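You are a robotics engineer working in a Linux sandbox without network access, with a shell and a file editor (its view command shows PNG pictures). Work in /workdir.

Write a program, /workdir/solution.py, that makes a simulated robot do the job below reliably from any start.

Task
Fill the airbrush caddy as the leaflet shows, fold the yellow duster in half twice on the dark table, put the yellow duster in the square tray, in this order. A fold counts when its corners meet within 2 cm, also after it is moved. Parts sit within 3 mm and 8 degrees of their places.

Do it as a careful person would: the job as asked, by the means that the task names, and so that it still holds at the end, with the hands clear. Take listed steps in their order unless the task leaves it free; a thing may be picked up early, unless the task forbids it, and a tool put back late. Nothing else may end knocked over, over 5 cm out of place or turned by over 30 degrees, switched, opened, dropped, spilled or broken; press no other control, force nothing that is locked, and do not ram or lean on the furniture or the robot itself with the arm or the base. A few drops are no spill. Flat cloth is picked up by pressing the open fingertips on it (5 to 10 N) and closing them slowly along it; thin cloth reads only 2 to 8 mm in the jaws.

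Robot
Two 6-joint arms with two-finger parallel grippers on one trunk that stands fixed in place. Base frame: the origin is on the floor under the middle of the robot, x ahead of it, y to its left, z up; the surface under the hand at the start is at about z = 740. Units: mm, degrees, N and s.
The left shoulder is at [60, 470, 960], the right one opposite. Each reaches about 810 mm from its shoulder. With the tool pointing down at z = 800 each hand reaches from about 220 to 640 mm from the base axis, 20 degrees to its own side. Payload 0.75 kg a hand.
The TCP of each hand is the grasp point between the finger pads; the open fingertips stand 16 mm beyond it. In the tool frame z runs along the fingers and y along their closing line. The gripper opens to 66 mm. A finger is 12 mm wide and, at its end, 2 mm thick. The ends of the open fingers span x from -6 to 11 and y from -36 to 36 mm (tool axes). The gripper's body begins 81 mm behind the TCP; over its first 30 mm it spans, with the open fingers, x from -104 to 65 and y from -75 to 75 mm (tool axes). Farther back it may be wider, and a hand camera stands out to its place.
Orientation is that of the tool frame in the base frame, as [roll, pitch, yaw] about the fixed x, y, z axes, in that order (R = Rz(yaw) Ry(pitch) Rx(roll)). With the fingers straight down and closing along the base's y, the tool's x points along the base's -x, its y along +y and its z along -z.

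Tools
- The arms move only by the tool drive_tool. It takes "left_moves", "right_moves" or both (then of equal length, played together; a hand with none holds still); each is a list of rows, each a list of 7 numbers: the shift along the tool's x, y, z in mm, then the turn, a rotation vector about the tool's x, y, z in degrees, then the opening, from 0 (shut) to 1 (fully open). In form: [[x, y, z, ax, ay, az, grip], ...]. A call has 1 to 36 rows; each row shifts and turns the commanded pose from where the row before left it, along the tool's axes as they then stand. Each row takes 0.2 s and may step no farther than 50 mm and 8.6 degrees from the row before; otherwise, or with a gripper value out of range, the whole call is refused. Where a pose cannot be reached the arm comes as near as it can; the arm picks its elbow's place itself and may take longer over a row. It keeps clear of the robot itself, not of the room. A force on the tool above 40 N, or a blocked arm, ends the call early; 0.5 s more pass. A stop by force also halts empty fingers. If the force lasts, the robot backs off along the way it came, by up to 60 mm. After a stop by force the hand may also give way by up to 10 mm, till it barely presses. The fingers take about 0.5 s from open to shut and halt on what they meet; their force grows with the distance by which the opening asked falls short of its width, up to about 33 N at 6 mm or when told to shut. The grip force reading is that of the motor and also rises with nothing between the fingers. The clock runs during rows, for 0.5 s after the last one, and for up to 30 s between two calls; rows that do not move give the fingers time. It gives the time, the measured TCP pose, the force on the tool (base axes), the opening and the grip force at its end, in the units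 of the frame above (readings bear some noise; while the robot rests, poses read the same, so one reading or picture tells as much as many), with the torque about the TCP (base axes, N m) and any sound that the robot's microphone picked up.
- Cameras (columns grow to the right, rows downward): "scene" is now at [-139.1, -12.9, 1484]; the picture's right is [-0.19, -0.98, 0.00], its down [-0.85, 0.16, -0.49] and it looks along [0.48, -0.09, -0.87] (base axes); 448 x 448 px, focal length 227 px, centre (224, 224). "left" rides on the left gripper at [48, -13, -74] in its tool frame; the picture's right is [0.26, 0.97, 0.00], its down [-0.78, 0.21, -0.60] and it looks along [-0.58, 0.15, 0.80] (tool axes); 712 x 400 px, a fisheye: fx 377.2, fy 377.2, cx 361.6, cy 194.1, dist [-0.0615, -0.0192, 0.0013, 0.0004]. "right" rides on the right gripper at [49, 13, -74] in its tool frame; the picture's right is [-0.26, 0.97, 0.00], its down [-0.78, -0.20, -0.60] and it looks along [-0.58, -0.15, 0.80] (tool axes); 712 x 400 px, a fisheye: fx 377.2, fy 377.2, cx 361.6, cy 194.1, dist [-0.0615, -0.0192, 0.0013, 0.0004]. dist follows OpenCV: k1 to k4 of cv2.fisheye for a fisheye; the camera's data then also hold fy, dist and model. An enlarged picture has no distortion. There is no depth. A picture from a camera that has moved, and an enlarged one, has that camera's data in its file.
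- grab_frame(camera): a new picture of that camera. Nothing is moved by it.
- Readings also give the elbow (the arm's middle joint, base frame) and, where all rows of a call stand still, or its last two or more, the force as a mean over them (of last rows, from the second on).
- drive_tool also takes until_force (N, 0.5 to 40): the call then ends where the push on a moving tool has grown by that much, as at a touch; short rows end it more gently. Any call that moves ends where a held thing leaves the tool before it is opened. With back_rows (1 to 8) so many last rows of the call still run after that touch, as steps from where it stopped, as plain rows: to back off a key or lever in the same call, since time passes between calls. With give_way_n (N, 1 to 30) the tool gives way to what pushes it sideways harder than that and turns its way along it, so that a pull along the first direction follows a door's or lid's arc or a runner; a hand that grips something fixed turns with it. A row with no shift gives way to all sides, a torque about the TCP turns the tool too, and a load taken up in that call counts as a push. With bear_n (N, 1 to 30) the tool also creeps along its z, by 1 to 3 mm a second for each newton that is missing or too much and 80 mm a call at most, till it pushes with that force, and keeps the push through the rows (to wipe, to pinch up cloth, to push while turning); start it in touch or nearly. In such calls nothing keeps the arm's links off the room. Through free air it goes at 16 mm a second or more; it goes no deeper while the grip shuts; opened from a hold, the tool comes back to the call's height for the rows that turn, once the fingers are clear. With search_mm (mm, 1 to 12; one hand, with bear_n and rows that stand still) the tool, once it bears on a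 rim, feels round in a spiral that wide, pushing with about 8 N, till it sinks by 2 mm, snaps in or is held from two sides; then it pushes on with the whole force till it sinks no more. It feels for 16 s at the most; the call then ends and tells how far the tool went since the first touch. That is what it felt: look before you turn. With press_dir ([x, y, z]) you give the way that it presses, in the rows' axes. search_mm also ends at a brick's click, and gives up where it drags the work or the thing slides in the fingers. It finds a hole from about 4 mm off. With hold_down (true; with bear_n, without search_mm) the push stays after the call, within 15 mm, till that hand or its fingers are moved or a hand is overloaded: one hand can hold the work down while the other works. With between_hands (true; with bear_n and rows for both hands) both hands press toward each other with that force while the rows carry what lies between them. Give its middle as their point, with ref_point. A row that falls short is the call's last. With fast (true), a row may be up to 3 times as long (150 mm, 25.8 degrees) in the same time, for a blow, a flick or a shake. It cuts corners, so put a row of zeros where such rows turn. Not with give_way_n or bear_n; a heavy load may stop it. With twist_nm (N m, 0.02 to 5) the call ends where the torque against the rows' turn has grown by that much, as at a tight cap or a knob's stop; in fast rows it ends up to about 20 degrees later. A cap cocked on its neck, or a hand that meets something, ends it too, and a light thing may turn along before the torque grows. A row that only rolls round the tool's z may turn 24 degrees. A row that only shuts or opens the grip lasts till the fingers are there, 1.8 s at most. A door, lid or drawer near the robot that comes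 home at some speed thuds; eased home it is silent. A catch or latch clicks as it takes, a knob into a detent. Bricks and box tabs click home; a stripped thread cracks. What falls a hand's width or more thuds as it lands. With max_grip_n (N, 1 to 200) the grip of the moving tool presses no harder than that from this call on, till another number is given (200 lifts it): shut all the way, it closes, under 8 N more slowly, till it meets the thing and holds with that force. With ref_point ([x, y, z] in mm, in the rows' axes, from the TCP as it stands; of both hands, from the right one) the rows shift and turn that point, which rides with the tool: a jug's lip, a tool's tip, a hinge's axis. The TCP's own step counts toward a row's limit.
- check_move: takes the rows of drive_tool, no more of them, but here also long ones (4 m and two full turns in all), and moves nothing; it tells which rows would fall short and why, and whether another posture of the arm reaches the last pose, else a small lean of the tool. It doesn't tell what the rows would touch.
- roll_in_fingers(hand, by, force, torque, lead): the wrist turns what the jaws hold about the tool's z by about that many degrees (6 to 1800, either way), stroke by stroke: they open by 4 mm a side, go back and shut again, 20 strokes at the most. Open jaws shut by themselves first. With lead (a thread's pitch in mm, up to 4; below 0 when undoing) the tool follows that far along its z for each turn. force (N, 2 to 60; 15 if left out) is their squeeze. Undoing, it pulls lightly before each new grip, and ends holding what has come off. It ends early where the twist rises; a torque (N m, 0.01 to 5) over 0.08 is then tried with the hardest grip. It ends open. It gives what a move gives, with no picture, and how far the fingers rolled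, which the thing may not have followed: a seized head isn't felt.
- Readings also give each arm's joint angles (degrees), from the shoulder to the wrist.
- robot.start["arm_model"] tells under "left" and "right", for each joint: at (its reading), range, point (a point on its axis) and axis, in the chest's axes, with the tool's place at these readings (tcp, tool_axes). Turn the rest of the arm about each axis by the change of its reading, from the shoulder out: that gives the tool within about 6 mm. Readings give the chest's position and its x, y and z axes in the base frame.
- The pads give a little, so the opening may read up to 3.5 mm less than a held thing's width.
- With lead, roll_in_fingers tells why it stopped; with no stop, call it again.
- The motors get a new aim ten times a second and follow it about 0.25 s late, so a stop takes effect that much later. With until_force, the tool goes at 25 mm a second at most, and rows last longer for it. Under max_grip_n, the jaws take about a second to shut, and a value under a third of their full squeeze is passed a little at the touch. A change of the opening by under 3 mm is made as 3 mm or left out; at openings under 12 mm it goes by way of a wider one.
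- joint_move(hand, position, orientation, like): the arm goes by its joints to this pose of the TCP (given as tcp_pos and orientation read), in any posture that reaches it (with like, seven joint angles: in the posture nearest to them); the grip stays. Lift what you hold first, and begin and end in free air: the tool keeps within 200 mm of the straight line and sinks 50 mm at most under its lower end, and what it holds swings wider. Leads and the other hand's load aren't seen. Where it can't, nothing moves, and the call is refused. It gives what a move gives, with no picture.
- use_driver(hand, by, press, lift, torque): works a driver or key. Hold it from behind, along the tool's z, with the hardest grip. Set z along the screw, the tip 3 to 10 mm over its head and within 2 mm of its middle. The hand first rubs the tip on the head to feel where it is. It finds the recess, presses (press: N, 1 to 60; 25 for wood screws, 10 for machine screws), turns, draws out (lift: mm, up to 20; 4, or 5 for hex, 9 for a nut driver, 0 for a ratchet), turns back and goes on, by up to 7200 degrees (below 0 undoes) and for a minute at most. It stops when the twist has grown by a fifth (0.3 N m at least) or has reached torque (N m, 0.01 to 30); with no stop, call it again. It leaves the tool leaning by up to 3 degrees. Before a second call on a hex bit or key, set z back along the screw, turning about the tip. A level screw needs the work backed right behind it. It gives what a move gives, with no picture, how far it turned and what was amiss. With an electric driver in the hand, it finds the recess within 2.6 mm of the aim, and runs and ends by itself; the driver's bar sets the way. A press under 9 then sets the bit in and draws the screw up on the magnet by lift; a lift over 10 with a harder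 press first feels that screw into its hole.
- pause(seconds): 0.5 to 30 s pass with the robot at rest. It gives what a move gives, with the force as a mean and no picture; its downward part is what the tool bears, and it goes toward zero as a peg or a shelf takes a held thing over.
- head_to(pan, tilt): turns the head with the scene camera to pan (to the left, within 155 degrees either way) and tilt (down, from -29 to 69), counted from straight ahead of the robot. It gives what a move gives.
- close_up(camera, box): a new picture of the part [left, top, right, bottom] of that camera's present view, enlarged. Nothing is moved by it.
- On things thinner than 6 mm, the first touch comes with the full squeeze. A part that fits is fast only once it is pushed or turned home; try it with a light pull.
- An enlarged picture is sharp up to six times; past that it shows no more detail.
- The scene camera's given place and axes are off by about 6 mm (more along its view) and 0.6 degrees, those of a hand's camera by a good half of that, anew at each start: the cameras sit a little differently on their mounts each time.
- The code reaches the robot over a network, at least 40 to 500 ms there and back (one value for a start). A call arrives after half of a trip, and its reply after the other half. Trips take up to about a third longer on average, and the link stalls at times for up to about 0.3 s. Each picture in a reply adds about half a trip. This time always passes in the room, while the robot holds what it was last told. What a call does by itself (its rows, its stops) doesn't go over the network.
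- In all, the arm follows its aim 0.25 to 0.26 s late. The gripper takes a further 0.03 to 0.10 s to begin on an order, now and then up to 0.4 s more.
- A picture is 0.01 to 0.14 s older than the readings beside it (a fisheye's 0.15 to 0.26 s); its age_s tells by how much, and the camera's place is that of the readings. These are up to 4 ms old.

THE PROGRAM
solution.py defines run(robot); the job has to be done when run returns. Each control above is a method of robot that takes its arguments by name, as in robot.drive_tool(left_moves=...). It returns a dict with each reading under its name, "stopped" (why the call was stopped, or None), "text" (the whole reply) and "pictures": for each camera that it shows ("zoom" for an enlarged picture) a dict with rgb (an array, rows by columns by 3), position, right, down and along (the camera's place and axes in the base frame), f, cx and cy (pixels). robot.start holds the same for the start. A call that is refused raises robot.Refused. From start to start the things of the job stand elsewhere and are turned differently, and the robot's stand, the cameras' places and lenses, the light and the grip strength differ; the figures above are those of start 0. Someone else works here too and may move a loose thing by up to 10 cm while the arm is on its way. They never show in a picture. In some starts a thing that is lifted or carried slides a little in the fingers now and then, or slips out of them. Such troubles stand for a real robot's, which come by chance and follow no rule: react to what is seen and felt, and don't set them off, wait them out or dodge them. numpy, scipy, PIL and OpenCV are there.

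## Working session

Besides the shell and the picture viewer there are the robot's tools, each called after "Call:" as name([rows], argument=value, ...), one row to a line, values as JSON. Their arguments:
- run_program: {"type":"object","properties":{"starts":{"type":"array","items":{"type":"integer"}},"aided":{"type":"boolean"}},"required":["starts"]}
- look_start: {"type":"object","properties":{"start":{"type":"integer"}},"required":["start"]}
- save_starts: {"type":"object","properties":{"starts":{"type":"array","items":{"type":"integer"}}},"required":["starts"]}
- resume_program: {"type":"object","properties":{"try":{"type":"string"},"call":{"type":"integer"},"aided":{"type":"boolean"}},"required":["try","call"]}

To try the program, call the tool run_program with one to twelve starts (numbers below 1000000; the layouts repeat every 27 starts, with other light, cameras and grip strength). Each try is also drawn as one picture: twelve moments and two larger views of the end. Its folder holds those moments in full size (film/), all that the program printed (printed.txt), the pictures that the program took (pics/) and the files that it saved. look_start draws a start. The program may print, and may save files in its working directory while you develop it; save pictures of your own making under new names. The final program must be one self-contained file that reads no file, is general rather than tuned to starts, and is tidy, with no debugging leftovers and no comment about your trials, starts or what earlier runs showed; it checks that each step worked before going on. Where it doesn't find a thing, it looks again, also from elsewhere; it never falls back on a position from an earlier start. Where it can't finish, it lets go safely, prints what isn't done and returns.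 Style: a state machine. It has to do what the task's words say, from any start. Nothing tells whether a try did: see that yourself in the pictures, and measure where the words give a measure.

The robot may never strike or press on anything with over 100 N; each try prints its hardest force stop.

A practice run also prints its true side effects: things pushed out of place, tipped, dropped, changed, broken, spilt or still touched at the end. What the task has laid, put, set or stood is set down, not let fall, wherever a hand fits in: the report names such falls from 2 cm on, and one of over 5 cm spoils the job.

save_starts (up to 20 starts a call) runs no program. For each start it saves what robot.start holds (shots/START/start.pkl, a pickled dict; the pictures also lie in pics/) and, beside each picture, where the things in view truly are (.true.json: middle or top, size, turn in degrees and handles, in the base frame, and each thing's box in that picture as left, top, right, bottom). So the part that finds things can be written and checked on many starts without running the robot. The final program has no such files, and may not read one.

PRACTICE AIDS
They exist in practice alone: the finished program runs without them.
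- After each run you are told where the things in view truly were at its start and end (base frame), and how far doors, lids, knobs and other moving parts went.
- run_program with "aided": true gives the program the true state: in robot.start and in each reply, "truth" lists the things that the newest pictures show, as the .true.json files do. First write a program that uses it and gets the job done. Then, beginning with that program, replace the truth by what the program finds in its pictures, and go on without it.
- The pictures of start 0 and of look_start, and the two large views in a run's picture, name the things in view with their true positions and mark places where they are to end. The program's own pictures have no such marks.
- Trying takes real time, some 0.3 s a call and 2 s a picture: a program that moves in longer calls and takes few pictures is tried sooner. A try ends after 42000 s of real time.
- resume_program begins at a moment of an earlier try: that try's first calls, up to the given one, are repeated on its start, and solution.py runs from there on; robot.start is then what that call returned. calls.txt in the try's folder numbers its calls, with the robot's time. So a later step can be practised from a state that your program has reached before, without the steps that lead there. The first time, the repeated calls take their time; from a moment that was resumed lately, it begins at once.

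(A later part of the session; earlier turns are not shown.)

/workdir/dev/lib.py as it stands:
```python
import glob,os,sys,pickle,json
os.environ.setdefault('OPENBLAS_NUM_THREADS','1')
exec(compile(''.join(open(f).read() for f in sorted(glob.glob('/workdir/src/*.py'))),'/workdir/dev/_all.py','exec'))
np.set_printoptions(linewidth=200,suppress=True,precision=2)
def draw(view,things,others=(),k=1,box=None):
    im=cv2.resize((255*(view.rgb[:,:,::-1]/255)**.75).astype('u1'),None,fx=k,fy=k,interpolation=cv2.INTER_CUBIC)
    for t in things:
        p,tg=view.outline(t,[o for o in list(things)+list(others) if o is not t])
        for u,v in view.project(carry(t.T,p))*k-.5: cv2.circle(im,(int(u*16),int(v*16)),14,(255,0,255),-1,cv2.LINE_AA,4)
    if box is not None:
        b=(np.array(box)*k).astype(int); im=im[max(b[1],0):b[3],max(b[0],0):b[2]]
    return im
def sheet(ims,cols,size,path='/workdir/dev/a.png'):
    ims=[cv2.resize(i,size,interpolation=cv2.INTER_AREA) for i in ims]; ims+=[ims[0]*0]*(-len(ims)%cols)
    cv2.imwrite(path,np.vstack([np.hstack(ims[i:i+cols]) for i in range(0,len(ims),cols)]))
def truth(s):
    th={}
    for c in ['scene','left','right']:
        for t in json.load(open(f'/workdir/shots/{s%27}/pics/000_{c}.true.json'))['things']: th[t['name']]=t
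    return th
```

```bash
cd /workdir; cat src/60_parts.py; ls runs | grep 053; cat runs/053_start20828/printed.txt
```

```text
# ------------------------------------------------------- handling the parts

def frame_round(thing, margin):
    """Points round a thing, to frame a picture."""
    points = carry(thing.T, thing.shape.surface(12)[0])
    return np.concatenate([points + step * margin for step in (X, -X, Y, -Y)])


def frame_at(point, half):
    return point + half * np.array([X + Y, X - Y, Y - X, -X - Y])


def park(world, arm):
    """Take a hand out to its side, where it hides nothing."""
    if not arm.parked:
        goal = pose(pointing(0), (330, 540 * arm.side, 1050))
        if world is None:
            arm.jump(arm.chain.joints(goal))
        else:
            travel(world, arm, goal, arm.WIDEST)
        arm.parked = True


def withdraw(world, arm):
    """Lift an empty hand straight up from wherever it was left."""
    if arm.T[2, 3] < BOARD_Z + 110:
        way = straight(arm.T, raised(arm.T, BOARD_Z + 110), 0.3)
        way = way[np.cumprod(arm.margin(arm.calibration.joints(way)).min(1) > -1.4) > 0]
        if len(way) and arm.follow(arm.route(way), free=False, expect_stop=True):
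            arm.jump(arm.route(way)[-1])


def hover(world, arm, target, distance, turned=0, lean=0):
    """Bring the hand camera over a target, at a distance that is safe for what is known of the arm."""
    heading = bearing(target - arm.chain.shoulder) + turned
    unsure = arm.uncertainty(viewpoint(world, arm, target, distance, heading, lean, 20))
    goal = viewpoint(world, arm, target, distance, heading, lean, min(10 + 3 * unsure, 80))
    travel(world, arm, goal, arm.WIDEST, min(12 + 2 * unsure, 35))


def calibrate(world, arm):
    """Learn how the hand truly lies from views of the caddy and of the fingertips."""
    target = carry(world.caddy.T, (10, 0, Caddy.TOP))
    frame = carry(world.caddy.T, list(itertools.product((-150, 110), (-150, 150), (15,))))
    views, fingertips = 0, False
    for turned, lean in ((0, 10), (50, 10), (-155, -25), (-40, 20), (20, 0), (0, 25)):
        hover(world, arm, target, 250, turned, lean)
        fingertips = fingertips or arm.find_fingertips()
        view = arm.look(frame)
        if arm.observe(view, world.caddy, world.others()) is not None:
            views, reference = views + 1, board_tones(view, world)
            arm.tones = arm.tones if reference is None else reference
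        note('calibrate', arm.name, views, fingertips, arm.tones, arm.calibration.state[:6])  # dev
        if views >= 3 and fingertips:
            break
    if not views:
        raise Trouble(f'the {arm.name} hand does not see the caddy')
    arm.calibrated = True


def calibrate_over_duster(world, arm):
    """Extend what is known of the arm to its postures over the duster."""
    for turned, lean in ((0, 0), (-50 * arm.side, 15)):
        hover(world, arm, world.duster.middle, 260, turned, lean)
        arm.observe(arm.look(world.duster.corners), world.duster.landmark(), world.others())
    arm.knows_duster = True


def weighed(world, view, guess, shift, tilt):
    """A guess at a part's pose, fitted to a close view, with its merit."""
    others, guess = world.others(guess.name), lowered(world, guess, view.eye)
    found = search(guess, view, spread([shift, shift, 1.5], tilt), others)
    seen = lowered(world, guess.at(found.T), view.eye)
    seen.doubt = spread([2.5, 2.5, 1.5], 2.5)
    seen.merit = merit_of(view, guess.at(found.T), others) - oddness(world, seen) - 0.3 * leans_on_nothing(world, seen)
    if seen.shape is not AIRBRUSH and seen.T[2, 2] < 0.5:
        seen.merit += 0.4 * right_way_up(view, guess.at(found.T), others)
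    return seen


def readings_of(world, view, part, earlier):
    """The poses that a close view allows for a part."""
    if part.shape is AIRBRUSH:
        finder = Finder(view, world)
        finder.find([part.name])
        fresh = [thing for _, thing in sorted(finder.found, key=lambda match: -match[0])[:5]]
    else:
        fresh = [part.at(pose(rotation, part.middle - rotation @ part.shape.middle))
                 for rotation, _ in attitudes(part.shape, world.on_caddy(part.middle))[::2]]
    seen = [weighed(world, view, guess, 4, 8) for guess in fresh + earlier]
    seen = sorted((thing for thing in seen if norm(thing.middle - part.middle) < 40), key=lambda thing: -thing.merit)
    over = [thing.at(thing.T @ pose(turn(X * 180))) if part.shape is AIRBRUSH else end_for_end(thing) for thing in seen[:2]]
    seen += [weighed(world, view, thing, 1.5, 3) for thing in over if part.shape is AIRBRUSH or thing.T[2, 2] > -0.5]
    return seen


def examine(world, arm, name):
    """Find out from close by, and from up to three sides, how a part lies."""
    part, views, best = world.parts[name], [], [world.parts[name]]
    for turned, lean in ((0, 0), (-80 * arm.side, 20), (60 * arm.side, 20)):
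        hover(world, arm, part.middle, 130 + part.shape.reach, turned, lean)
        views.append(readings_of(world, arm.look(frame_at(part.middle, part.shape.reach + 22)), part, best[:3]))
        merits = {thing: np.mean([max([0.4] + [other.merit for other in seen if apart(thing, other) < 14]) for seen in views])
                  + thing.merit / 100 for thing in sum(views, [])}
        best = []
        for thing in sorted(merits, key=merits.get, reverse=True):
            best += [thing] * all(apart(thing, other) > 20 for other in best)
        merit, rival = ([merits[thing] for thing in best] + [0, 0])[:2]
        note('  examined', name, merit, rival, *[np.r_[thing.middle, thing.T[:3, 2]] for thing in best[:2]])  # dev
        if merit > 0.85 and (merit - rival) * len(views) > 0.2:
            break
    if merit < 0.66:
        world.disproved.append((name, part.middle))
        raise Trouble(f'the {name} is not where it was seen')
    world.parts[name] = best[0]


def is_seated(world, arm, name):
    """Whether the hand camera, from one of a few sides, sees a part in its place."""
    part, others = Thing(name, shape_of(name), world.place(name)), world.others(name)
    for turned, lean in ((0, 25), (-60 * arm.side, 20), (50 * arm.side, 0)):
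        hover(world, arm, part.middle, 150 + part.shape.reach, turned, lean)
        view = arm.look(frame_at(part.middle, part.shape.reach + 40))
        arm.observe(view, world.caddy, others + [part])
        seen = arm.observe(view, part, others + [world.caddy])
        note('  seated', name, seen and merit_of(view, seen, others + [world.caddy]), seen and np.array(world.error(seen)))  # dev
        if seen is not None and world.fits(seen) and merit_of(view, seen, others + [world.caddy]) > 0.7:
            return True
    return False


def matching_tool(tool, held, goal):
    """The tool pose nearest to `tool` that puts a held part at a goal pose."""
    if held.shape is AIRBRUSH:
        return goal @ inverse(held.T)
    rotation = swing(tool[:3, :3] @ held.T[:3, 2], goal[:3, 2]) @ tool[:3, :3]
    return pose(rotation, goal[:3, 3] - rotation @ held.T[:3, 3])


class Handler:
    """Carries out one move of a part."""
    SQUEEZE = 30
    DEPTH = Caddy.TOP - Caddy.FLOOR
    # Where beside the hole's middle to aim, try by try: away from the hand camera, and across its view.
    SCATTER = [(0, 0), (0, 0), (1.2, 0), (-1.2, 0), (0, 1.1), (0, -1.1), (2.4, 0), (-2.4, 0)]

    def __init__(self, world, move):
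        self.world, self.move, self.arm, self.name = world, move, move.arm, move.part.name
        self.opening = move.width + PLAY

    def run(self):
        self.take()
        self.put()

    def put(self):
        self.bring()
        if self.move.final and self.name in KIT:
            self.seat()
        else:
            self.set_down()
        self.release()

    def sight(self, margin):
        """Look at the part where it is expected, and note where it is."""
        arm, world, expected = self.arm, self.world, self.world.parts[self.name]
        view, others = arm.look(frame_round(expected, margin)), world.others(self.name) + [world.caddy]
        seen = arm.observe(view, expected, others)
        note('  merit', seen and merit_of(view, seen, others), seen and np.array(seen.why), view.balance)  # dev
        if seen is None or view.edge_match(seen, others) < 0.25:
            raise Trouble(f'the {self.name} is not where it was expected')
        world.parts[self.name] = seen
        return seen

    def rest_of(self, seen):
        """A part as it was seen, but no more than a little off what it rests on."""
        drop = lowered(self.world, seen, self.arm.calibration.camera(self.arm.q)[:3, 3]).middle - seen.middle
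        self.world.parts[self.name] = seen.at(shifted(seen.T, unit(drop) * np.clip(norm(drop) - 2, 0, 4) * (drop[2] > 0)))
        return self.world.parts[self.name]

    def take(self):
        arm, world, part = self.arm, self.world, self.move.part
        held = part.at(inverse(self.move.pick) @ part.T)
        unsure = arm.uncertainty(self.move.pick)
        tool, wide = self.move.pick, min(self.opening + 24, arm.WIDEST)
        roomy = self.opening + next((more for more in (8, 4) if world.clearance(tool[None], hand_cloud(arm, self.opening + more), self.name)[0] > 5), 0)
        travel(world, arm, clear_above(world, arm, tool, hand_cloud(arm, wide), least=38 + 3 * unsure), wide)
        tool = matching_tool(tool, held, self.sight(10 + 2 * unsure).T)
        arm.move(shifted(tool, Z * 24), roomy)
        arm.settle(shifted(tool, Z * 24), within=1.5)
        part = self.sight(8)
        if world.error(part)[0] > 8:
            part = self.rest_of(part)
        tool = matching_tool(tool, held, part.T)
        arm.move(shifted(tool, Z), pace=0.3)
        arm.settle(tool, PAD, within=0.9)
        note('at grasp', unsure, arm.miss(tool, PAD))  # dev
        if norm(arm.miss(tool, PAD)) > 4:
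            raise Trouble(f'the fingers do not get round the {self.name}')
        held = part.at(inverse(arm.T) @ part.T)
        arm.follow([arm.q] * 6, 0, False, max_grip_n=self.SQUEEZE)
        note('closed', arm.opening, self.move.width, arm.read('grasp_force'))  # dev
        if abs(arm.opening + 1.5 - self.move.width) > 4:
            arm.set_opening(self.opening)
            raise Trouble(f'the fingers did not close on the {self.name}')
        arm.held = held.at(shifted(held.T, -Y * held.middle[1])) if held.shape is not AIRBRUSH else held
        del world.parts[self.name]

    def inspect(self, doubt, sure=0.55):
        """Measure, in one picture, the caddy and how the part sits in the fingers.
        Where less than `sure` of its edges are found, see whether it has turned between the pads."""
        arm, world = self.arm, self.world
        arm.check_hold(self.move.width)
        load = arm.held.at(arm.T @ arm.held.T)
        frame = frame_round(load, 6)
        if self.move.final:
            frame = np.vstack([frame, self.move.goal[:3, 3] + [(x, y, 12) for x in (-42, 42) for y in (-55, 55)]])
        view = arm.look(frame)
        if self.move.final and arm.observe(view, world.caddy, world.others() + [load], least=0.4) is None:
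            raise Trouble('the caddy is not where it was')
        load = arm.held.at(arm.T @ arm.held.T)
        pad = lever(load.T[:3, 3] - carry(arm.T, PAD))
        doubt = pad @ spread(np.multiply((1, 0.4, 1), doubt), np.multiply((0.6, 2.5, 0.6), doubt), arm.T[:3, :3]) @ pad.T
        others, pads = world.others() + [world.caddy], arm.T @ pose(position=PAD)
        found = search(load, view, doubt, others, 0.7)
        if found.found < sure:
            turned = [search(load.at(pads @ pose(turn(Y * by)) @ inverse(pads) @ load.T), view, doubt + spread(1, 3), others)
                      for by in (0, -12, 12, -24, 24, -38, 38)]
            found = max([found] + [each for each in turned if each.found > found.found + 0.08], key=lambda each: each.found)
        note('in hand', twist_between(arm.held.T, inverse(arm.T) @ found.T), round(found.found, 2), arm.opening)  # dev
        if found.found < 0.35 and self.move.final:
            raise Trouble(f'the {self.name} is not seen in the fingers')
        if found.found >= 0.35:
            arm.held = load.at(inverse(arm.T) @ found.T)
        if self.move.final and norm(twist_between(self.move.place, self.tool_at(0))[3:]) > 14:
            raise Trouble(f'the {self.name} has turned in the fingers')

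    def tool_at(self, height):
        """The tool pose that holds the part this high over its goal."""
        return shifted(matching_tool(self.move.place, self.arm.held, self.move.goal), Z * height)

    def height(self):
        return (self.arm.T @ self.arm.held.T)[2, 3] - self.move.goal[2, 3]

    def astray(self):
        return norm(((self.arm.T @ self.arm.held.T)[:3, 3] - self.move.goal[:3, 3])[:2])

    def bring(self):
        arm, world = self.arm, self.world
        travel(world, arm, clear_above(world, arm, self.tool_at(0), load_cloud(arm)))
        self.inspect(2)

    def seat(self):
        """Line the part up over its hole and lower it to the bottom; where it meets the rim, look and try again."""
        arm, depth = self.arm, self.DEPTH
        way = self.move.goal[:3, 3] - arm.chain.shoulder
        arc = way * (1, 1, 0) * -4.5 * way[2] / norm(way[:2]) ** 2      # how far the shoulder's lift will draw the part in
        for attempt, (farther, aside) in enumerate(self.SCATTER):
            arm.move(shifted(self.tool_at(depth + 5), arc), pace=0.4)
            self.inspect(*((1.2, 0.68) if attempt else (0.7, 0.55)))
            foot, view = arm.held.T[:3, 3], unit(-arm.T[:3, 0] * (1, 1, 0))
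            rim = self.move.goal[:3, 3] + Z * depth + view * farther + np.cross(Z, view) * aside
            if angle(arm.T[:3, :3] @ arm.held.T[:3, 2], Z) > 1.8 or norm((rim - carry(arm.T, foot))[:2]) > 6:
                arm.move(shifted(self.tool_at(depth + 5), arc), pace=0.3)
            arm.line_up(foot, rim, 4.5)
            step, short = arm.shoulder_step(foot, rim)
            note('over hole', attempt, short, step[0], self.height() - depth, angle(arm.T[:3, :3] @ arm.held.T[:3, 2], Z))  # dev
            if self.height() > depth - 2:
                lift = np.eye(6)[1] * (step[1] - 6 / arm.levers(arm.q, foot)[2, 1])
                arm.follow(arm.q + np.outer(np.linspace(0, 1, 7)[1:], lift), free=False, relax=True)
            note('entered', self.height(), arm.miss(self.tool_at(0), foot), arm.read('wrist_force'))  # dev
            # A part that rests on the rim gives way too, by tipping in the fingers; but then it also strays aside.
            slack = min(attempt, 4) / 2
            for beyond, highest in ((2, np.inf), (9, 5 + 2 * slack)):
                if 1.5 < self.height() < highest and (beyond == 2 or self.astray() < 3.5 + slack):
                    arm.move(self.tool_at(-beyond), pace=0.15, free=False)
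                    note('bottom', self.height(), arm.miss(self.tool_at(0), foot), arm.read('wrist_force'))  # dev
            if self.height() < 2.6 + slack and self.astray() < 4.4 + slack / 2:
                return
        raise Trouble(f'the {self.name} does not go into its place')

    def set_down(self):
        """Lower the part until it stands."""
        arm = self.arm
        arm.move(self.tool_at(7), pace=0.4)
        self.inspect(0.7)
        arm.move(self.tool_at(3), pace=0.3)
        arm.settle(self.tool_at(2.5), arm.held.T[:3, 3], 0.6 if self.move.final else 1.5)
        arm.move(self.tool_at(-0.5), pace=0.1, free=False)
        note('set down', self.height(), arm.miss(self.tool_at(0), PAD))  # dev

    def release(self):
        """Open the fingers, draw back and see how the part has come to rest."""
        arm, world = self.arm, self.world
        arm.check_hold(self.move.width)
        expected = Thing(self.name, arm.held.shape, world.place(self.name) if self.move.final else self.move.goal)
        arm.follow([arm.q] * 3, np.linspace(self.move.width, self.opening, 3), False)
        arm.held, world.parts[self.name], expected.plain = None, expected, False
        arm.move(clear_above(world, arm, arm.T, hand_cloud(arm, self.opening), least=30), pace=0.25)
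        if self.move.final or (self.name in KIT and expected.T[2, 2] > 0.9):
            self.sight(14)
053_start20656
053_start20685
053_start20713
053_start20742
053_start20771
053_start20799
053_start20828
053_start20858
053_start20887
053_start20916
053_start20945
053_start20975
Setback in fill: the move was stopped: a pose was not reached.
Setback in fill: the move was stopped: a pose was not reached.
Setback in fill: the move was stopped: a pose was not reached.
Setback in fill: the move was stopped: a pose was not reached.
Setback in fill: the small colour cup is not where it was expected.
Setback in fill: no way to take the small colour cup.
Setback in fill: no way to take the small colour cup.
Setback in fill: the large colour cup has turned in the fingers.
Setback in fill: the fingers do not get round the needle oil bottle.
Setback in fill: the move was stopped: stopped in row 3 (left hand): the force on the tool passed its limit at 40 N (the readings are from after the stop); the commanded pose is now the measured one.
Setback in free_hands: a pose is out of reach.
Setback in free_hands: a pose is out of reach.
Setback in free_hands: a pose is out of reach.
Setback in free_hands: a pose is out of reach.
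Setback in free_hands: a pose is out of reach.
Not done: a pose is out of reach; the small colour cup is not in the caddy; the nozzle pot is not in the caddy; the brass hose coupler is not in the caddy; the cleaner bottle is not in the caddy; the green paint bottle is not in the caddy; the blue paint bottle is not in the caddy; the yellow paint bottle is not in the caddy; the red paint bottle is not in the caddy; the duster is not in the tray, folded twice
```

```bash
cd /workdir; ls runs/053_start20828 | head; head -c 1500 runs/053_start20828/calls.txt; echo; grep -n -i "short\|stopp" runs/053_start20828/calls.txt | cut -c1-400 | head -20
```

```text
calls.txt
film
film.png
pics
printed.txt
solution.py
1 1.9 s joint_move
2 4.1 s joint_move
3 5.3 s head_to
4 5.4 s close_up
5 5.5 s close_up
6 5.7 s close_up
7 5.8 s close_up
8 5.9 s close_up
9 6.0 s close_up
10 40.0 s drive_tool
11 40.1 s close_up
12 40.4 s close_up
13 53.2 s drive_tool
14 53.3 s close_up
15 58.5 s drive_tool
16 62.7 s drive_tool
17 62.7 s close_up
18 70.3 s drive_tool
19 70.4 s close_up
20 96.2 s drive_tool
21 96.3 s close_up
22 109.8 s drive_tool
23 109.9 s close_up
24 111.7 s drive_tool
25 112.9 s drive_tool
26 114.1 s drive_tool
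27 114.2 s close_up
28 116.1 s drive_tool
29 118.3 s drive_tool
30 123.9 s drive_tool
31 124.0 s close_up
32 126.5 s drive_tool
33 126.6 s close_up
34 128.5 s drive_tool
35 129.6 s drive_tool
36 130.8 s drive_tool
37 132.0 s drive_tool
38 133.3 s drive_tool
39 135.3 s drive_tool
40 137.1 s drive_tool
41 137.2 s close_up
42 143.6 s drive_tool
43 143.7 s close_up
44 145.3 s drive_tool
45 145.3 s close_up
46 147.5 s drive_tool
47 149.7 s drive_tool
48 153.5 s drive_tool
49 153.6 s close_up
50 155.7 s drive_tool
51 155.8 s close_up
52 157.8 s drive_tool
53 159.8 s drive_tool
54 161.3 s drive_tool
55 163.6 s drive_tool
56 165.8 s drive_tool
57 165.8 s close_up
58 170.6 s drive_tool
59 170.7 s close_up
60 180.4 s drive_tool
61 184.6 s drive_tool
62 184.6 s close_up
63 186.2 s drive_tool
64 187.4 s drive_tool
65 188.6 s drive_tool
66 189.7 s drive_tool
67 189.8 s close_up
68 191.1 s drive_tool
69 194.0 s drive_tool
70 194.8 s joint_move
71 199.6 s drive_tool
72 204.2 s drive_tool
73 205.3
```

```bash
cd /workdir/dev; cat ex3.py; cat dry8.py | head -80; ls
```

```text
from lib import *
import lib, replay
exec(open('hooks.py').read().split('def _freeze')[1].join(['def _freeze','']).split('def save_job')[0], lib.__dict__)
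frozen,_=pickle.load(open('/workdir/runs/052_start20596/jobs/141.pkl','rb'))
frozen2,_=pickle.load(open('/workdir/runs/052_start20596/jobs/135.pkl','rb'))
class L: pass
job=lib._thaw(frozen2,L()); w=job.world; w.set_caddy(w.caddy.T,w.leaflet)
p=w.parts['large colour cup']; R=turn(Y*90); p=w.parts[p.name]=p.at(pose(R,np.array([551,-25,753])-R@p.shape.middle))
print('caddy',w.caddy.T[:3,3],w.leaflet,[ (n,q.middle.round()) for n,q in w.parts.items() if norm(q.middle-p.middle)<150])
h=Holds(p.shape); every=np.ones(len(h.T),bool)
for arm in job.arms:
    c,T=best_tools(w,arm,p,h,every,True); print(arm.name,np.sort(c)[:5])
    poses=(p.T@h.spins[:,None]@h.T[None]).reshape(-1,4,4)
    lean=np.degrees(np.arccos(-poses[:,2,2])); ok=(lean<72)&(abs(poses[:,2,1])<.6); poses=poses[ok]
    pc=posture_cost(arm,poses); cl=hand_cloud(arm,34); ow=w.off_walls(poses,cl); g=w.clearance(poses,cl,p.name)
    print(len(poses),np.isfinite(pc).sum(),(ow>0).sum(),(g>2.5).sum(),(np.isfinite(pc)&(g>2.5)).sum())
    for k in np.argsort(-ow)[:6]: print(poses[k,:3,2],poses[k,:3,0],round(ow[k],1),round(g[k],1),round(pc[k],1))
print(w.free_spots(p.name))

import time; t=time.time()
m=Planner(w,job.arms).next_move(p,0); print(m.cost,m.arm.name,m.final,m.pick[:3,2],m.goal[:3,3],m.goal[:3,2],time.time()-t)
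from fake import *
CENTRES={0:(422,-174),1:(472,-124),2:(472,-74),3:(472,-174),4:(422,-74),5:(522,-24),6:(422,-24),8:(522,26),9:(472,-24),10:(522,-124),18:(422,27),21:(422,-124),26:(522,-124)}
RealCloth=Cloth
def fake_cloth(c,sx,sy,h=-1.3):
    d=object.__new__(RealCloth); k=np.array([(-1,-1,0),(1,-1,0),(1,1,0),(-1,1,0)])*(sx/2,sy/2,0)@turn(Z*h).T+(*c,741); d.corners=k; d.middle=k.mean(0); d.area=sx*sy; d.whole=True; d.size=np.array([sx,sy])
    d.outline=np.vstack([np.linspace(k[i],k[(i+1)%4],200) for i in range(4)]); d.heading=h; d.span=(1,-1,-1,1)@k/2; d.width=norm(k[3]-k[0]); return d
for k in('probe','mark','dump','save_job','record','seen','keep'): G[k]=lambda *a,**k:None
last={}
def cc(view,near,out,reach=0):
    if view is not None and view.hand is not None:
        arm=last['arm']; loc=carry(inverse(view.T),near); off=np.arctan2(norm(loc[:2]),loc[2]); L=arm.lens
        uv=unit(loc[:2])*off*(1+np.polyval([*L['dist'][::-1],0],off**2))*L['f']+(L['cx'],L['cy']); last.setdefault('v',[]).append(int(uv[1]))
    last['c']=near; return near
G['cloth_corner']=cc; G['cloth_rim']=lambda v,e,r=0:e[None]; Head.glance=lambda s,p:type('V',(),dict(hand=None))()
lk=Arm.look
def look(s,p): last['arm']=s; return lk(s,p)
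Arm.look=look
lg,tk=Pinch.let_go,Pinch.take
def let(s): last['att']=s.attitudes.ravel().astype(int).tolist(); lg(s); s.arms[0].link.robot.width=0.
def take(s,p): s.arms[0].link.robot.width=4; e=tk(s,p); last['grip']=s.leans.astype(int).tolist()+[a.q[3:].astype(int).tolist() for a in s.arms]; return e
Pinch.let_go,Pinch.take=let,take
def lo(s,t):
    for a in s.arms: park(s.world,a)
Job.look_over=lo
import traceback
def after(s,t,state): out.append(f"FAIL {t} "+' '.join(x.name+str(x.lineno) for x in traceback.extract_tb(t.__traceback__)[2:7])); print(out[-1]); [park(None,a) for a in s.arms]; return s.see_duster
Job.after=after
exec(sys.argv[1]) if len(sys.argv)>1 else 0
for n,c in CENTRES.items():
    if len(sys.argv)>2 and str(n) not in sys.argv[2].split(','): continue
    open('notes.txt','w'); t0=time.time()
    f=Fake('005_start6'); job=Job(f); job.world=w=World(pose(None,(c[0]+130,c[1]+314,750))); tray=Thing('tray',TRAY,pose(None,(c[0],c[1]-271,740))); G['find_tray']=lambda v:tray
    for name in Job.PARTS: w.parts[name]=Thing(name,shape_of(name),w.place(name))
    job.placed=list(Job.PARTS)
    for a in job.arms: park(None,a); a.calibrated=True
    y=np.clip(-160,c[1]-271+141,c[1]+163-139)+66; x=max(c[0]-25,422); out=[]; y2=np.clip(-60,c[1]-271+220,c[1]+163-105)
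    seq=[fake_cloth((c[0]+12,c[1]+27) if n==26 else c,263,260),fake_cloth((x,y),260,133,0),fake_cloth((max(c[0]-167+35,335)+67,y),135,133,0),fake_cloth((c[0],c[1]-271),135,135)]
    def nxt(v):
        if 'grip' in last: out.append(f"{last['grip']}{last.get('att')} v{last.get('v')}")
        last.clear(); return seq.pop(0)
    G['Cloth']=nxt
    G['_job'][0]=job; G['_n'][0]=n; job.run(job.see_duster)
    print(n,c,' | '.join(out).replace(', ',','),round(f.t),round(time.time()-t0),flush=True)
70_cloth_019.py
70_cloth_020.py
70_cloth_021.py
a.png
an1.py
an10.py
an11.py
an12.py
an13.py
an14.py
an15.py
an16.py
an17.py
an18.py
an19.py
an2.py
an20.py
an21.py
an22.py
an23.py
an24.py
an25.py
an26.py
an27.py
an28.py
an29.py
an3.py
an30.py
an31.py
an32.py
an33.py
an34.py
an35.py
an4.py
an40.py
an41.py
an42.py
an44.py
an5.py
an50.py
an51.py
an52.py
an53.py
an54.py
an55.py
an6.py
an60.py
an7.py
an8.py
an9.py
b.png
ba.pkl
ba.py
base.py
build.py
cache
cl1.py
cl2.py
colours.pkl
corp.py
cs.py
d1.txt
data.py
drv
dry6.py
dry7.py
dry8.py
dry_cloth.py
e1.py
e2.py
e28.py
e3.py
e30.py
e31.py
e4.py
e40.py
e41.py
e42.py
e43.py
e44.py
ed.py
ex1.py
ex2.py
ex3.py
f2.txt
fake.py
fing.py
fing2.py
fing3.py
flip.pkl
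flip1.py
flip2.py
flip3.py
fr1.py
fr2.py
fr3.py
fr4.py
g1.py
g2.py
g3.py
hooks.py
jl.py
jl2.py
jl3.py
k1.py
k2.py
kin.py
lay.py
lf.py
lib.py
lint.py
m0.png
m1.png
m2.png
mont.py
mos.py
nt.sh
old_cloth_c6.py
old_cloth_corner_over.py
old_cloth_drape.py
onduster.py
ov.py
pl1.py
pl2.py
prof.py
prof2.py
prof3.py
pt.py
rect.py
replay.py
rp1.py
rp2.py
rp3.py
src_026
src_028
src_029
src_030
src_031
src_036
src_038
src_039
src_040
src_041
src_043
src_044
src_046
src_050
src_053
src_before_026
sub.py
sum.py
t1.py
t2.py
t3.py
t4.py
t5.py
t6.py
var.sh
```

```bash
cd /workdir/dev; cat an60.py; cat an54.py; ls ../runs | sed 's/_.*//' | uniq -c | tail -16; python an54.py 050; python an60.py 050
```

```text
import sys,glob,re,pickle,numpy as np,replay,os
def load(run):
    f=f'cache/st_{run}.pkl'
    if os.path.exists(f): return pickle.load(open(f,'rb'))
    st=replay.states(run); s=[k for k,v in st.items() if v=='stow']
    out=None
    if s:
        calls=replay.load_calls(run); out=[]
        for i in range(s[0],len(calls)):
            c=calls[i]; t=replay.truth(c[2]).get('yellow duster')
            if c[0]=='drive_tool' and t: out.append((i-s[0],np.array(t['own_corners']),np.array(t['centre']),np.array(c[2]['right_tcp_pos']),c[2]['right_opening']))
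    pickle.dump(out,open(f,'wb')); return out
def local(c,mid):
    d=(mid-c.mean(0))[:2]; a=np.arctan2(d[1],d[0])-np.pi/4
    R=np.array([[np.cos(a),np.sin(a)],[-np.sin(a),np.cos(a)]]); return (c[:,:2]-c[0,:2])@R.T, np.degrees(a)
if __name__=='__main__':
  for pat in sys.argv[1].split(','):
    for d in sorted(glob.glob(f'/workdir/runs/{pat}_*')):
        o=load(os.path.basename(d))
        if not o: continue
        # phases: first, lifted, three turns, rim, goal, let go
        k=next(i for i,e in enumerate(o) if e[4]<15)
        idx=[0,k+1,k+2,k+3,k+4,k+5,k+6,len(o)-1]
        print(d[-5:],' | '.join('%3.0f %3.0f,%3.0f %3.0f %2.0f'%(local(o[i][1],o[i][2])[0][1,0],*local(o[i][1],o[i][2])[0][2],local(o[i][1],o[i][2])[0][3,0],np.linalg.norm(o[i][1][:,None]-o[i][1],axis=-1).max()) for i in idx if i<len(o)), '%4.0f'%local(o[-1][1],o[-1][2])[1],flush=True)
from an9 import *
import itertools
rows=[]
for pat in sys.argv[1].split(','):
  for d in runs(pat):
    R=recs(d); 
    g={}
    n2=sum(r['tag']=='2 before' for r in R)
    for r in R:
        if r['c'] is not None and r['tag'] not in g: g[r['tag']]=r
    if n2!=1 or not all(k in g for k in('2 left','quarter','2 half down','half')): continue
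    tip=g['2 laid']['tips'][1] if '2 laid' in g else None
    rows.append((d[-13:],g))
def spread(c): return np.linalg.norm(c[:,None]-c,axis=-1).max()
print(len(rows))
for name,g in rows:
    h=g['half']['c']; hd=g['2 half down']['c']; L=g['2 left']['c']; Q=g['quarter']['c']; tip=g['2 laid']['tips'][1]
    tw=g['2 towed']['c'] if '2 towed' in g else hd
    print(name[:3],name[-4:],'n',v((h[2]-h[1])[:2]),'f',v((h[3]-h[0])[:2]),'tow',v(tw[3]-tw[0]),'hd',v(hd[3]-hd[0]),'L',v((L[3]-L[0])[:2]),v((L[1]-L[0])[:2]),v((L[2]-L[0])[:2]),'Q',v((Q[1]-Q[0])[:2]),v((Q[2]-Q[0])[:2]),'tip',v((tip-L[0])[:2]),f'{spread(L):.0f} {spread(Q):.0f}', f"{spread(g['stowed']['c']):.0f}" if 'stowed' in g else '')
     12 038
     12 039
     12 040
     12 041
     12 042
     12 043
     12 044
     12 045
     12 046
     12 047
     12 048
     12 049
     12 050
      1 051
      1 052
     12 053
12
50_ 0346 n (10,5) f (-3,15) tow (12,7,-1) hd (12,7,-1) L (13,5) (2,1) (8,0) Q (2,-2) (8,-5) tip (49,49) 14 14 17
50_ 0375 n (12,5) f (-3,17) tow (2,26,0) hd (2,25,0) L (4,25) (12,1) (23,4) Q (12,1) (29,-10) tip (40,56) 28 42 46
50_ 0406 n (3,10) f (-7,13) tow (12,5,0) hd (12,5,0) L (12,3) (-3,6) (2,20) Q (-3,4) (0,10) tip (47,51) 20 16 14
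50_ 0437 n (11,7) f (-3,16) tow (2,12,-1) hd (1,12,-1) L (3,12) (-2,13) (7,4) Q (-2,11) (7,-1) tip (46,49) 13 15 16
50_ 0452 n (8,4) f (-4,13) tow (13,2,0) hd (13,2,0) L (13,1) (3,4) (7,3) Q (1,3) (5,-3) tip (48,50) 13 13 13
50_ 0476 n (9,9) f (-1,17) tow (12,4,0) hd (13,4,0) L (13,3) (4,0) (7,10) Q (4,0) (5,9) tip (45,46) 13 12 13
50_ 0512 n (8,6) f (-3,15) tow (8,5,-1) hd (8,6,-1) L (9,5) (-3,4) (0,13) Q (-4,6) (0,2) tip (41,45) 14 13 14
50_ 0520 n (10,6) f (-5,16) tow (12,4,0) hd (13,4,0) L (13,2) (3,15) (1,7) Q (2,14) (-1,7) tip (44,49) 20 16 17
50_ 0554 n (10,6) f (-4,15) tow (9,5,-1) hd (10,5,-1) L (11,3) (0,7) (4,13) Q (-2,8) (2,3) tip (45,50) 14 14 14
50_ 0596 n (11,9) f (-5,15) tow (13,5,0) hd (14,5,0) L (15,3) (4,1) (12,12) Q (4,-2) (13,-1) tip (48,45) 17 15 23
50_ 0613 n (8,9) f (-5,15) tow (14,3,0) hd (14,3,0) L (15,1) (4,0) (12,5) Q (4,-3) (10,0) tip (49,44) 15 14 11
50_ 0633 n (14,6) f (-6,16) tow (7,11,-1) hd (7,10,-1) L (10,8) (-6,8) (-2,10) Q (-7,6) (-3,6) tip (44,52) 16 16 16
20346   2   8, -5  13 14 |   1   9, -5  12 14 |   1   8, -6  13 15 |   1   5, -6  14 15 |   0   5, -6  14 16 |   1  13,-10  13 18 |   3  17,-11  12 20 |   3  15, -8  13 17  -83
20375  12  29,-10   5 42 |  13  29, -4   5 37 |  13  28, -4   5 37 |  13  28, -4   5 37 |  13  29, -6   7 37 |  16  31, -7  -2 46 |  16  33, -6  -3 47 |  16  32, -5  -3 46  -86
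20406  -4  -2, 10  12 16 |  -2  -2, 10  13 16 |  -3  -2, 10  13 17 |  -3  -2, 10  14 17 |  -4  -3, 10  14 18 |   2   1,  6  12 14 |   1   2,  5  10 14 |   2   2,  6  11 14  -83
20437  -3   7, -0   2 15 |  -3  11,  2   2 16 |  -3  11,  1   2 17 |  -3  11,  0   3 17 |  -2  11, -1   3 17 |  -1  13,  2   1 16 |  -1  14,  3   0 16 |  -1  14,  3   0 16  -95
20452   0   5, -2  13 13 |   1   4, -2  13 13 |   1   5, -2  13 14 |   1   6, -2  14 14 |   1   5, -3  14 14 |   1   6, -1  12 13 |   2   7, -0  12 13 |   1   6, -0  12 13  -87
20476   4   4,  9  12 12 |   4   2, 11  14 15 |   4   2, 11  14 15 |   3   2, 12  14 16 |   4   2, 11  14 15 |   5   3, 11  11 13 |   6   3,  9  10 11 |   6   3, 12  11 13  -79
20512  -5  -0,  2   8 13 |  -5  -3,  4  11 16 |  -5  -3,  4  10 16 |  -6  -4,  3  10 16 |  -5  -3,  4  11 16 |  -8  -4,  3   3 13 |  -7  -4,  2   3 12 |  -8  -6,  2   3 14  -80
20520  -0  -2,  7  12 16 |  -0  -3,  9  14 19 |   1  -3, 10  14 19 |   1  -3, 10  14 19 |   1  -4, 10  14 19 |  -0  -2, 10  13 18 |  -1  -2, 10  12 16 |  -1  -2, 10  13 17  -90
20554  -3   2,  3  10 14 |  -4   0,  6  11 16 |  -4   1,  6  12 17 |  -4  -0,  5  12 17 |  -4  -0,  4  12 17 |  -5  -1, 10   7 12 |  -4   0,  9   6 10 |  -5  -4, 12   6 14  -78
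20596   4  13,  1  14 15 |   5  13,  0  13 14 |   5  12,  1  13 14 |   5   9, -1  13 14 |   5  10, -1  13 14 |   8  17, -8   3 22 |   8  18, -8  -0 25 |   7  16, -6  -0 23  -93
20613   4  10,  2  14 14 |   5   7,  4  16 16 |   6   7,  3  16 16 |   5   8,  4  16 16 |   6   8,  4  17 17 |   3   4,  4   8 14 |   5   7,  4  10 11 |   5   7,  4  10 11  -92
20633  -8  -4,  5   7 16 |  -8  -5,  6   9 18 |  -8  -5,  7   8 17 |  -9  -5,  8   9 19 |  -8  -4,  8  10 18 |  -9  -6, 12   5 16 |  -9  -7, 12   4 15 |  -9  -6, 11   4 16  -79
```

```bash
cd /workdir/dev; cat hooks.py | head -120; cat build.py
```

```text
# ======================================================== dev hooks
import pickle, time, os
np.set_printoptions(linewidth=200, suppress=True, precision=2)
_LOG = []
_state = {'n': 0, 'calls': 0, 'pics': 0, 't': 0}
def note(*a):
    with open('notes.txt', 'a') as f:
        print(f"[{_state['calls']} {_state['t']:.0f}s]", *[np.round(x, 2) if isinstance(x, (np.ndarray, float, list)) else x for x in a], file=f)
def _overlay(view, thing, T, others, tag):
    im = (255 * (view.rgb[:, :, ::-1] / 255) ** .75).astype('u1').copy()
    for TT, col in ((thing.T, (255, 255, 0)), (T, (255, 0, 255))):
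        p, _ = view.outline(thing.at(TT), others)
        for u, v in view.project(carry(TT, p))[::1 if TT is T else 3] - .5: cv2.circle(im, (int(u * 16), int(v * 16)), 18, col, -1, cv2.LINE_AA, 4)
    _state['n'] += 1; os.makedirs('ov', exist_ok=True); name = f"{_state['calls']:03d}_{_state['n']:03d}"
    cv2.putText(im, name + ' ' + tag, (5, 22), 0, .7, (0, 255, 0), 2); cv2.imwrite(f'ov/{name}.jpg', im)
_search = search
def search(thing, view, doubt, others=(), enough=0):
    f = _search(thing, view, doubt, others, enough)
    note('  search', thing.name, twist_between(thing.T, f.T), round(f.found, 2), f.count)
    _overlay(view, thing, f.T, others, f'{thing.name} {f.found:.2f}')
    return f
_call = Link.call
def _logged(self, control, **k):
    r = _call(self, control, **k); _state['calls'] += 1; _state['t'] = r.get('time_s', _state['t'])
    if r.get('stopped'): note('STOPPED', r['stopped'])
    if control == 'drive_tool': [note('TEXT', l[:200]) for l in r['text'].split('\n') if any(w in l for w in ('reach', 'heard', 'sound'))]
    with open('calls.pkl', 'ab') as f: pickle.dump((control, k, dict(r)), f)
    return r
Link.call = _logged
def truth_things(reply):
    t = reply.get('truth') or []
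    return {x['name']: x for x in (t['things'] if isinstance(t, dict) else t)}

_find = Finder.find
def _find_logged(self, names):
    t0 = time.process_time(); found = _find(self, names); v = self.view
    _state['n'] += 1; name = f"{_state['calls']:03d}_{_state['n']:03d}"; os.makedirs('ov', exist_ok=True)
    pickle.dump(dict(rgb=v.rgb, f=v.f, centre=v.centre, T=v.T, balance=v.balance, hand=v.hand and (v.hand.shape.half * 2 - 1, v.hand.T), caddy=self.world.caddy.T,
                     parts={n: p.T for n, p in self.world.parts.items()}, names=names), open(f'ov/{name}.pkl', 'wb'))
    im = (255 * (v.rgb[:, :, ::-1] / 255) ** .75).astype('u1').copy()
    for t in found.values():
        for u, w in v.project(carry(t.T, v.outline(t)[0])) - .5: cv2.circle(im, (int(u * 16), int(w * 16)), 14, (255, 0, 255), -1, cv2.LINE_AA, 4)
        rival = max([m for m, o in self.all if o.name == t.name and (norm(o.middle - t.middle) > 8 or angle(o.T[:3, 2], t.T[:3, 2]) > 30)] + [0])
        if len(names) < 3 or not t.plain or t.merit < .9 or rival > t.merit - .1:
            note('  found', t.name, t.middle, t.T[:3, 2], round(t.merit, 2), np.array(t.why), 'rival', round(rival, 2))
    cv2.putText(im, name + ' find', (5, 22), 0, .7, (0, 255, 0), 2); cv2.imwrite(f'ov/{name}.jpg', im)
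    note('FIND', len(found), 'of', len(names), str([n for n in names if n not in found]), round(time.process_time() - t0), 's')
    return found
Finder.find = _find_logged
def _freeze(o):
    for k in ('AIRBRUSH', 'CADDY', 'BOARD', 'TRAY'):
        if o is globals()[k]: return ('@', k)
    for k in KIT:
        if o is KIT[k][0]: return ('@kit', k)
    if isinstance(o, (Link, Planner)): return ('@' + type(o).__name__,)
    if globals().get(type(o).__name__) is type(o) and hasattr(o, '__dict__') and not isinstance(o, dict): return ('@obj', type(o).__name__, _freeze(o.__dict__))
    if type(o) is dict: return {k: _freeze(v) for k, v in o.items()}
    if type(o) is list: return [_freeze(v) for v in o]
    return o
def _thaw(o, link):
    if type(o) is tuple and o and isinstance(o[0], str) and o[0][0] == '@':
        if o[0] == '@': return globals()[o[1]]
        if o[0] == '@kit': return KIT[o[1]][0]
        if o[0] == '@Link': return link
        if o[0] == '@Planner': return None
        x = object.__new__(globals()[o[1]]); x.__dict__.update(_thaw(o[2], link)); return x
    if type(o) is dict: return {k: _thaw(v, link) for k, v in o.items()}
    if type(o) is list: return [_thaw(v, link) for v in o]
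    return o
def save_job(job, tag):
    os.makedirs('jobs', exist_ok=True); pickle.dump((_freeze(job), dict(_state)), open(f"jobs/{_state['calls']}.pkl", 'wb')); note('STATE', tag)
def load_job(robot, path):
    frozen, state = pickle.load(open(path, 'rb')); link = Link(robot); job = _thaw(frozen, link); _state.update(state)
    job.world.__dict__.pop('floors', 0); job.world.set_caddy(job.world.caddy.T, getattr(job.world, "leaflet", -168)); job.planner = Planner(job.world, job.arms); return job
import glob,sys,re
src=''.join(open(f).read() for f in sorted(glob.glob('/workdir/src/*.py')))
if len(sys.argv)>1:
    src+=open('/workdir/dev/hooks.py').read()+''.join(open(f'/workdir/dev/drv/{a}.py').read() for a in sys.argv[1:])
else:
    src=''.join(l for l in src.splitlines(True) if not l.rstrip().endswith('# dev'))
compile(src,'solution.py','exec'); open('/workdir/solution.py','w').write(src); print(len(src.splitlines()),'lines')
```

```bash
cd /workdir/dev; ls ../runs/053_start20828/pics | sed -n 1,400p | grep json | tr '\n' ' ' | cut -c1-1500; cat lib.py | head -20; grep -rl "short by" ../runs/0[45]*/notes.txt | head -20
```

```text
000_left.json 000_right.json 000_scene.json 005_zoom.json 006_zoom.json 007_zoom.json 008_zoom.json 009_zoom.json 010_zoom.json 013_zoom.json 014_zoom.json 017_zoom.json 021_zoom.json 024_zoom.json 027_zoom.json 030_zoom.json 034_zoom.json 040_zoom.json 042_zoom.json 051_zoom.json 054_zoom.json 056_zoom.json 061_zoom.json 063_zoom.json 070_zoom.json 072_zoom.json 076_zoom.json 081_zoom.json 090_zoom.json 091_zoom.json 092_zoom.json 093_zoom.json 094_zoom.json 095_zoom.json 098_zoom.json 107_zoom.json 109_zoom.json 110_zoom.json 111_zoom.json 112_zoom.json 113_zoom.json 116_zoom.json 125_zoom.json 126_zoom.json 127_zoom.json 128_zoom.json 129_zoom.json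 130_zoom.json 133_zoom.json 136_zoom.json 145_zoom.json 146_zoom.json 147_zoom.json 148_zoom.json 149_zoom.json 150_zoom.json 153_zoom.json 156_zoom.json 161_zoom.json 170_zoom.json 172_zoom.json 182_zoom.json 186_zoom.json 187_zoom.json 188_zoom.json 189_zoom.json 190_zoom.json 191_zoom.json 194_zoom.json 195_zoom.json 197_zoom.json 199_zoom.json 201_zoom.json 203_zoom.json 205_zoom.json 208_zoom.json 210_zoom.json 213_zoom.json 214_zoom.json 215_zoom.json 216_zoom.json 217_zoom.json 218_zoom.json 221_zoom.json 223_zoom.json 225_zoom.json 228_zoom.json 229_zoom.json 230_zoom.json 231_zoom.json 232_zoom.json 233_zoom.json 236_zoom.json 241_zoom.json 247_zoom.json 249_zoom.json 262_zoom.json 265_zoom.json 267_zoom.json 274_zoom.json 278_zoom.json 279_zoom.json 280_zoom.json 281_zoom.json 282_zoom.json 283_zoom.json 286_zoom.json 
import glob,os,sys,pickle,json
os.environ.setdefault('OPENBLAS_NUM_THREADS','1')
exec(compile(''.join(open(f).read() for f in sorted(glob.glob('/workdir/src/*.py'))),'/workdir/dev/_all.py','exec'))
np.set_printoptions(linewidth=200,suppress=True,precision=2)
def draw(view,things,others=(),k=1,box=None):
    im=cv2.resize((255*(view.rgb[:,:,::-1]/255)**.75).astype('u1'),None,fx=k,fy=k,interpolation=cv2.INTER_CUBIC)
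    for t in things:
        p,tg=view.outline(t,[o for o in list(things)+list(others) if o is not t])
        for u,v in view.project(carry(t.T,p))*k-.5: cv2.circle(im,(int(u*16),int(v*16)),14,(255,0,255),-1,cv2.LINE_AA,4)
    if box is not None:
        b=(np.array(box)*k).astype(int); im=im[max(b[1],0):b[3],max(b[0],0):b[2]]
    return im
def sheet(ims,cols,size,path='/workdir/dev/a.png'):
    ims=[cv2.resize(i,size,interpolation=cv2.INTER_AREA) for i in ims]; ims+=[ims[0]*0]*(-len(ims)%cols)
    cv2.imwrite(path,np.vstack([np.hstack(ims[i:i+cols]) for i in range(0,len(ims),cols)]))
def truth(s):
    th={}
    for c in ['scene','left','right']:
        for t in json.load(open(f'/workdir/shots/{s%27}/pics/000_{c}.true.json'))['things']: th[t['name']]=t
    return th
```

```bash
cd /workdir/dev; grep -h "TEXT" ../runs/0[2345]*/notes.txt | grep -i "reach\|short" | sed 's/^\[[^]]*\] //' | sed 's/[0-9.]\+/N/g' | sort | uniq -c | sort -rn | head -12; sed -n 1,200p ../src/20_shapes.py | grep -n -A22 "class Tray"; cat drv/util.py drv/c11.py drv/v.py
```

```text
     15 TEXT left hand out of reach, approached as far as the arm can: row N (row N: the arm would meet the other arm; short by N mm and N degrees)
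      9 TEXT left hand out of reach, approached as far as the arm can: row N (row N: the arm would meet the robot's body; short by N mm and N degrees)
      3 TEXT right hand out of reach, approached as far as the arm can: row N (row N: the arm would meet the robot's body; short by N mm and N degrees)
      1 TEXT right hand out of reach, approached as far as the arm can: row N (row N: the arm would meet the other arm; short by N mm and N degrees)
      1 TEXT left hand out of reach, approached as far as the arm can: row N (row N: joint N at its end (N is at the shoulder); short by N mm and N degrees)

def dump(rgb, tag):
    _state['n'] += 1; os.makedirs('ov', exist_ok=True); name = f"{_state['calls']:03d}_{_state['n']:03d}"
    im = rgb[:, :, ::-1].copy(); cv2.putText(im, name + ' ' + tag, (5, 22), 0, .6, (0, 255, 0), 2); cv2.imwrite(f'ov/{name}_c_{tag.replace(" ", "_")}.jpg', im)
def tell(r, tag):
    d = truth_things(r).get('yellow duster')
    if d:
        c = np.array(d['own_corners'])
        note('TRUTH', tag, str(c.astype(int).tolist()), d.get('lies_open'), d.get('top_z'), 'pairs', norm(c[0] - c[3]), norm(c[1] - c[2]), 'all', norm(c[:, None] - c).max())
def handsnap(arm, tag, points=None):
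    v = arm.look(frame_at(carry(arm.T, (0, 0, 16)), 55) if points is None else points); dump(v.rgb, tag); return v
def cloth_look(job, tag):
    view = job.look_over(job.world.duster.middle - 100 * Y); tell(_last[0], tag)
    pickle.dump(dict(rgb=view.rgb, f=view.f, centre=view.centre, T=view.T, balance=view.balance), open(f'{tag}.pkl', 'wb'))
    job.world.duster = d = Cloth(view); note('cloth', d.corners[:, :2].ravel(), d.area, d.whole)
    dump(job.head.glance(frame_at(d.middle, 140)).rgb, tag); return view
_last = [None]; _job = [None]; _call2 = Link.call
def _keep(self, c, **k):
    _last[0] = r = _call2(self, c, **k); return r
Link.call = _keep
def snap(job, tag, half=160):
    dump(job.head.glance(frame_at((job.world.tray.middle if 'tray' in _state else job.world.duster.middle) + 40 * Z - 20 * X, half)).rgb, tag); tell(_last[0], tag)
def wall(tag): note('WALL', tag, time.strftime('%H:%M:%S'))
def clear_duster(robot):
    wall('start'); job = Job(robot); job.survey(); d = job.world.duster
    hull = cv2.convexHull(np.float32(d.outline[:, :2]))
    on = [n for n, p in job.world.parts.items() if cv2.pointPolygonTest(hull, tuple(map(float, p.middle[:2])), True) > -38]
    note('ON', str(on))
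    Job.waiting = property(lambda self: [n for n in self.PARTS if n in on and n not in self.placed and self.failures[n] < 4])
    job.run(job.fill); cloth_look(job, 'cleared')
    job.alone(job.arms[0]); calibrate_over_duster(job.world, job.arms[0], 2); job.alone(job.arms[1])
    return job

def quiet(f):
    import traceback
    try: f()
    except Exception as e: note('CRASH', traceback.format_exc()[-700:])

def mark(view, tag, points):
    im = view.rgb.copy()
    for k, (u, v) in enumerate(view.project(np.array(points))): cv2.circle(im, (int(np.clip(u, -99, 9999)), int(np.clip(v, -99, 9999))), 5, [(0, 255, 255), (255, 0, 255), (255, 0, 0), (255, 0, 0)][k], 2)
    dump(im, f'{_stage[0]} {tag}')
def probe(tag, arms=(), extra=None, size=85):
    job = _job[0]; tag = f'{_stage[0]} {tag}'
    if not arms: dump(job.head.glance(frame_at(at_height(np.mean([tips(a) for a in job.arms if not a.parked] or [job.world.duster.middle], 0), 60), 170)).rgb, tag)
    for arm in arms: dump(arm.look(frame_at(at_height(tips(arm), 5), size)).rgb, tag)
    record(job, tag, extra)
def record(job, tag, extra=None):
    tell(_last[0], tag); d = truth_things(_last[0]).get('yellow duster')
    with open('et.pkl', 'ab') as f: pickle.dump(dict(tag=tag, c=d and np.array(d['own_corners']) + getattr(job, 'offset', 0), top=d and d.get('top_z'), tips=np.array([tips(a) for a in job.arms]), T=[a.T for a in job.arms], jaws=[a.opening for a in job.arms], P={}, extra=extra), f)
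def seen(job, view):
    d = job.world.duster; tag = {0: 'flat', 1: 'half', 2: 'quarter', None: 'rumpled'}[d.folds]
    if norm(d.middle - job.world.tray.middle) < 80: tag = 'stowed'
    t = truth_things(_last[0]).get('yellow duster')
    if d.folds == 0 and t: job.offset = (d.corners.mean(0) - np.mean(t['own_corners'], 0)) * (1, 1, 0)
    pickle.dump(dict(rgb=view.rgb, f=view.f, centre=view.centre, T=view.T, balance=view.balance), open(f"{tag}_{_state['calls']}.pkl", 'wb'))
    note('cloth', tag, d.corners[:, :2].ravel(), d.size, d.area, d.whole, 'tray', job.world.tray.middle); record(job, tag); wall(tag)
    dump(job.head.glance(frame_at(d.middle, 150)).rgb, tag); _stage[0] = str((d.folds or 0) + 1)
def on_duster(job):
    d = job.world and job.world.duster
    if not d: return []
    hull = cv2.convexHull(np.float32(d.outline[:, :2]))
    return [n for n, p in job.world.parts.items() if cv2.pointPolygonTest(hull, tuple(map(float, p.middle[:2])), True) > -38]
_t0 = time.time(); _n = [0, 0]
def cloth_only():
    Job.review = lambda self: self.see_duster
    Job.waiting = property(lambda self: [n for n in self.PARTS if n not in self.placed and self.failures[n] < 4 and (n in on_duster(self) or any(a.held and a.held.name == n for a in self.arms))])
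def run(robot):
    wall('start'); n = _n[0] = int(os.getcwd().split('start')[-1].split('_')[0]) if 'start' in os.getcwd() else 0
    resumed = robot.start['time_s'] > 5
    if 3000 <= n < 4000: Job.see_duster = lambda self: self.finish
    elif 4000 <= n < 20000: cloth_only()
    variant(n)
    if resumed:
        import glob
        t = robot.start['time_s']; best = None
        for d in sorted(glob.glob(f'/workdir/runs/0*_start{n}')):
            if d == os.getcwd() or not os.path.exists(d + '/notes.txt'): continue
            for m in re.finditer(r'\[(\d+) (\d+)s\] STATE (\w+)', open(d + '/notes.txt').read()):
                if abs(int(m[2]) - t) < (best[2] if best else 6) and m[3] != 'see_duster': best = (f'{d}/jobs/{m[1]}.pkl', m[3], abs(int(m[2]) - t))
        note('RESUME', str(best), t); job = _job[0] = load_job(robot, best[0]); _last[0] = robot.start
        if best[1] in ('survey', 'fill', 'free_hands', 'recheck'): Job.see_duster = lambda self: self.finish
        else: _stage[0] = str(job.world.duster.folds + 1); record(job, ['flat', 'half', 'quarter'][job.world.duster.folds])
        quiet(lambda: job.run(getattr(job, best[1])))
    else:
        job = _job[0] = Job(robot); quiet(lambda: job.run(job.survey))
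    wall('end')
def variant(n): pass
```

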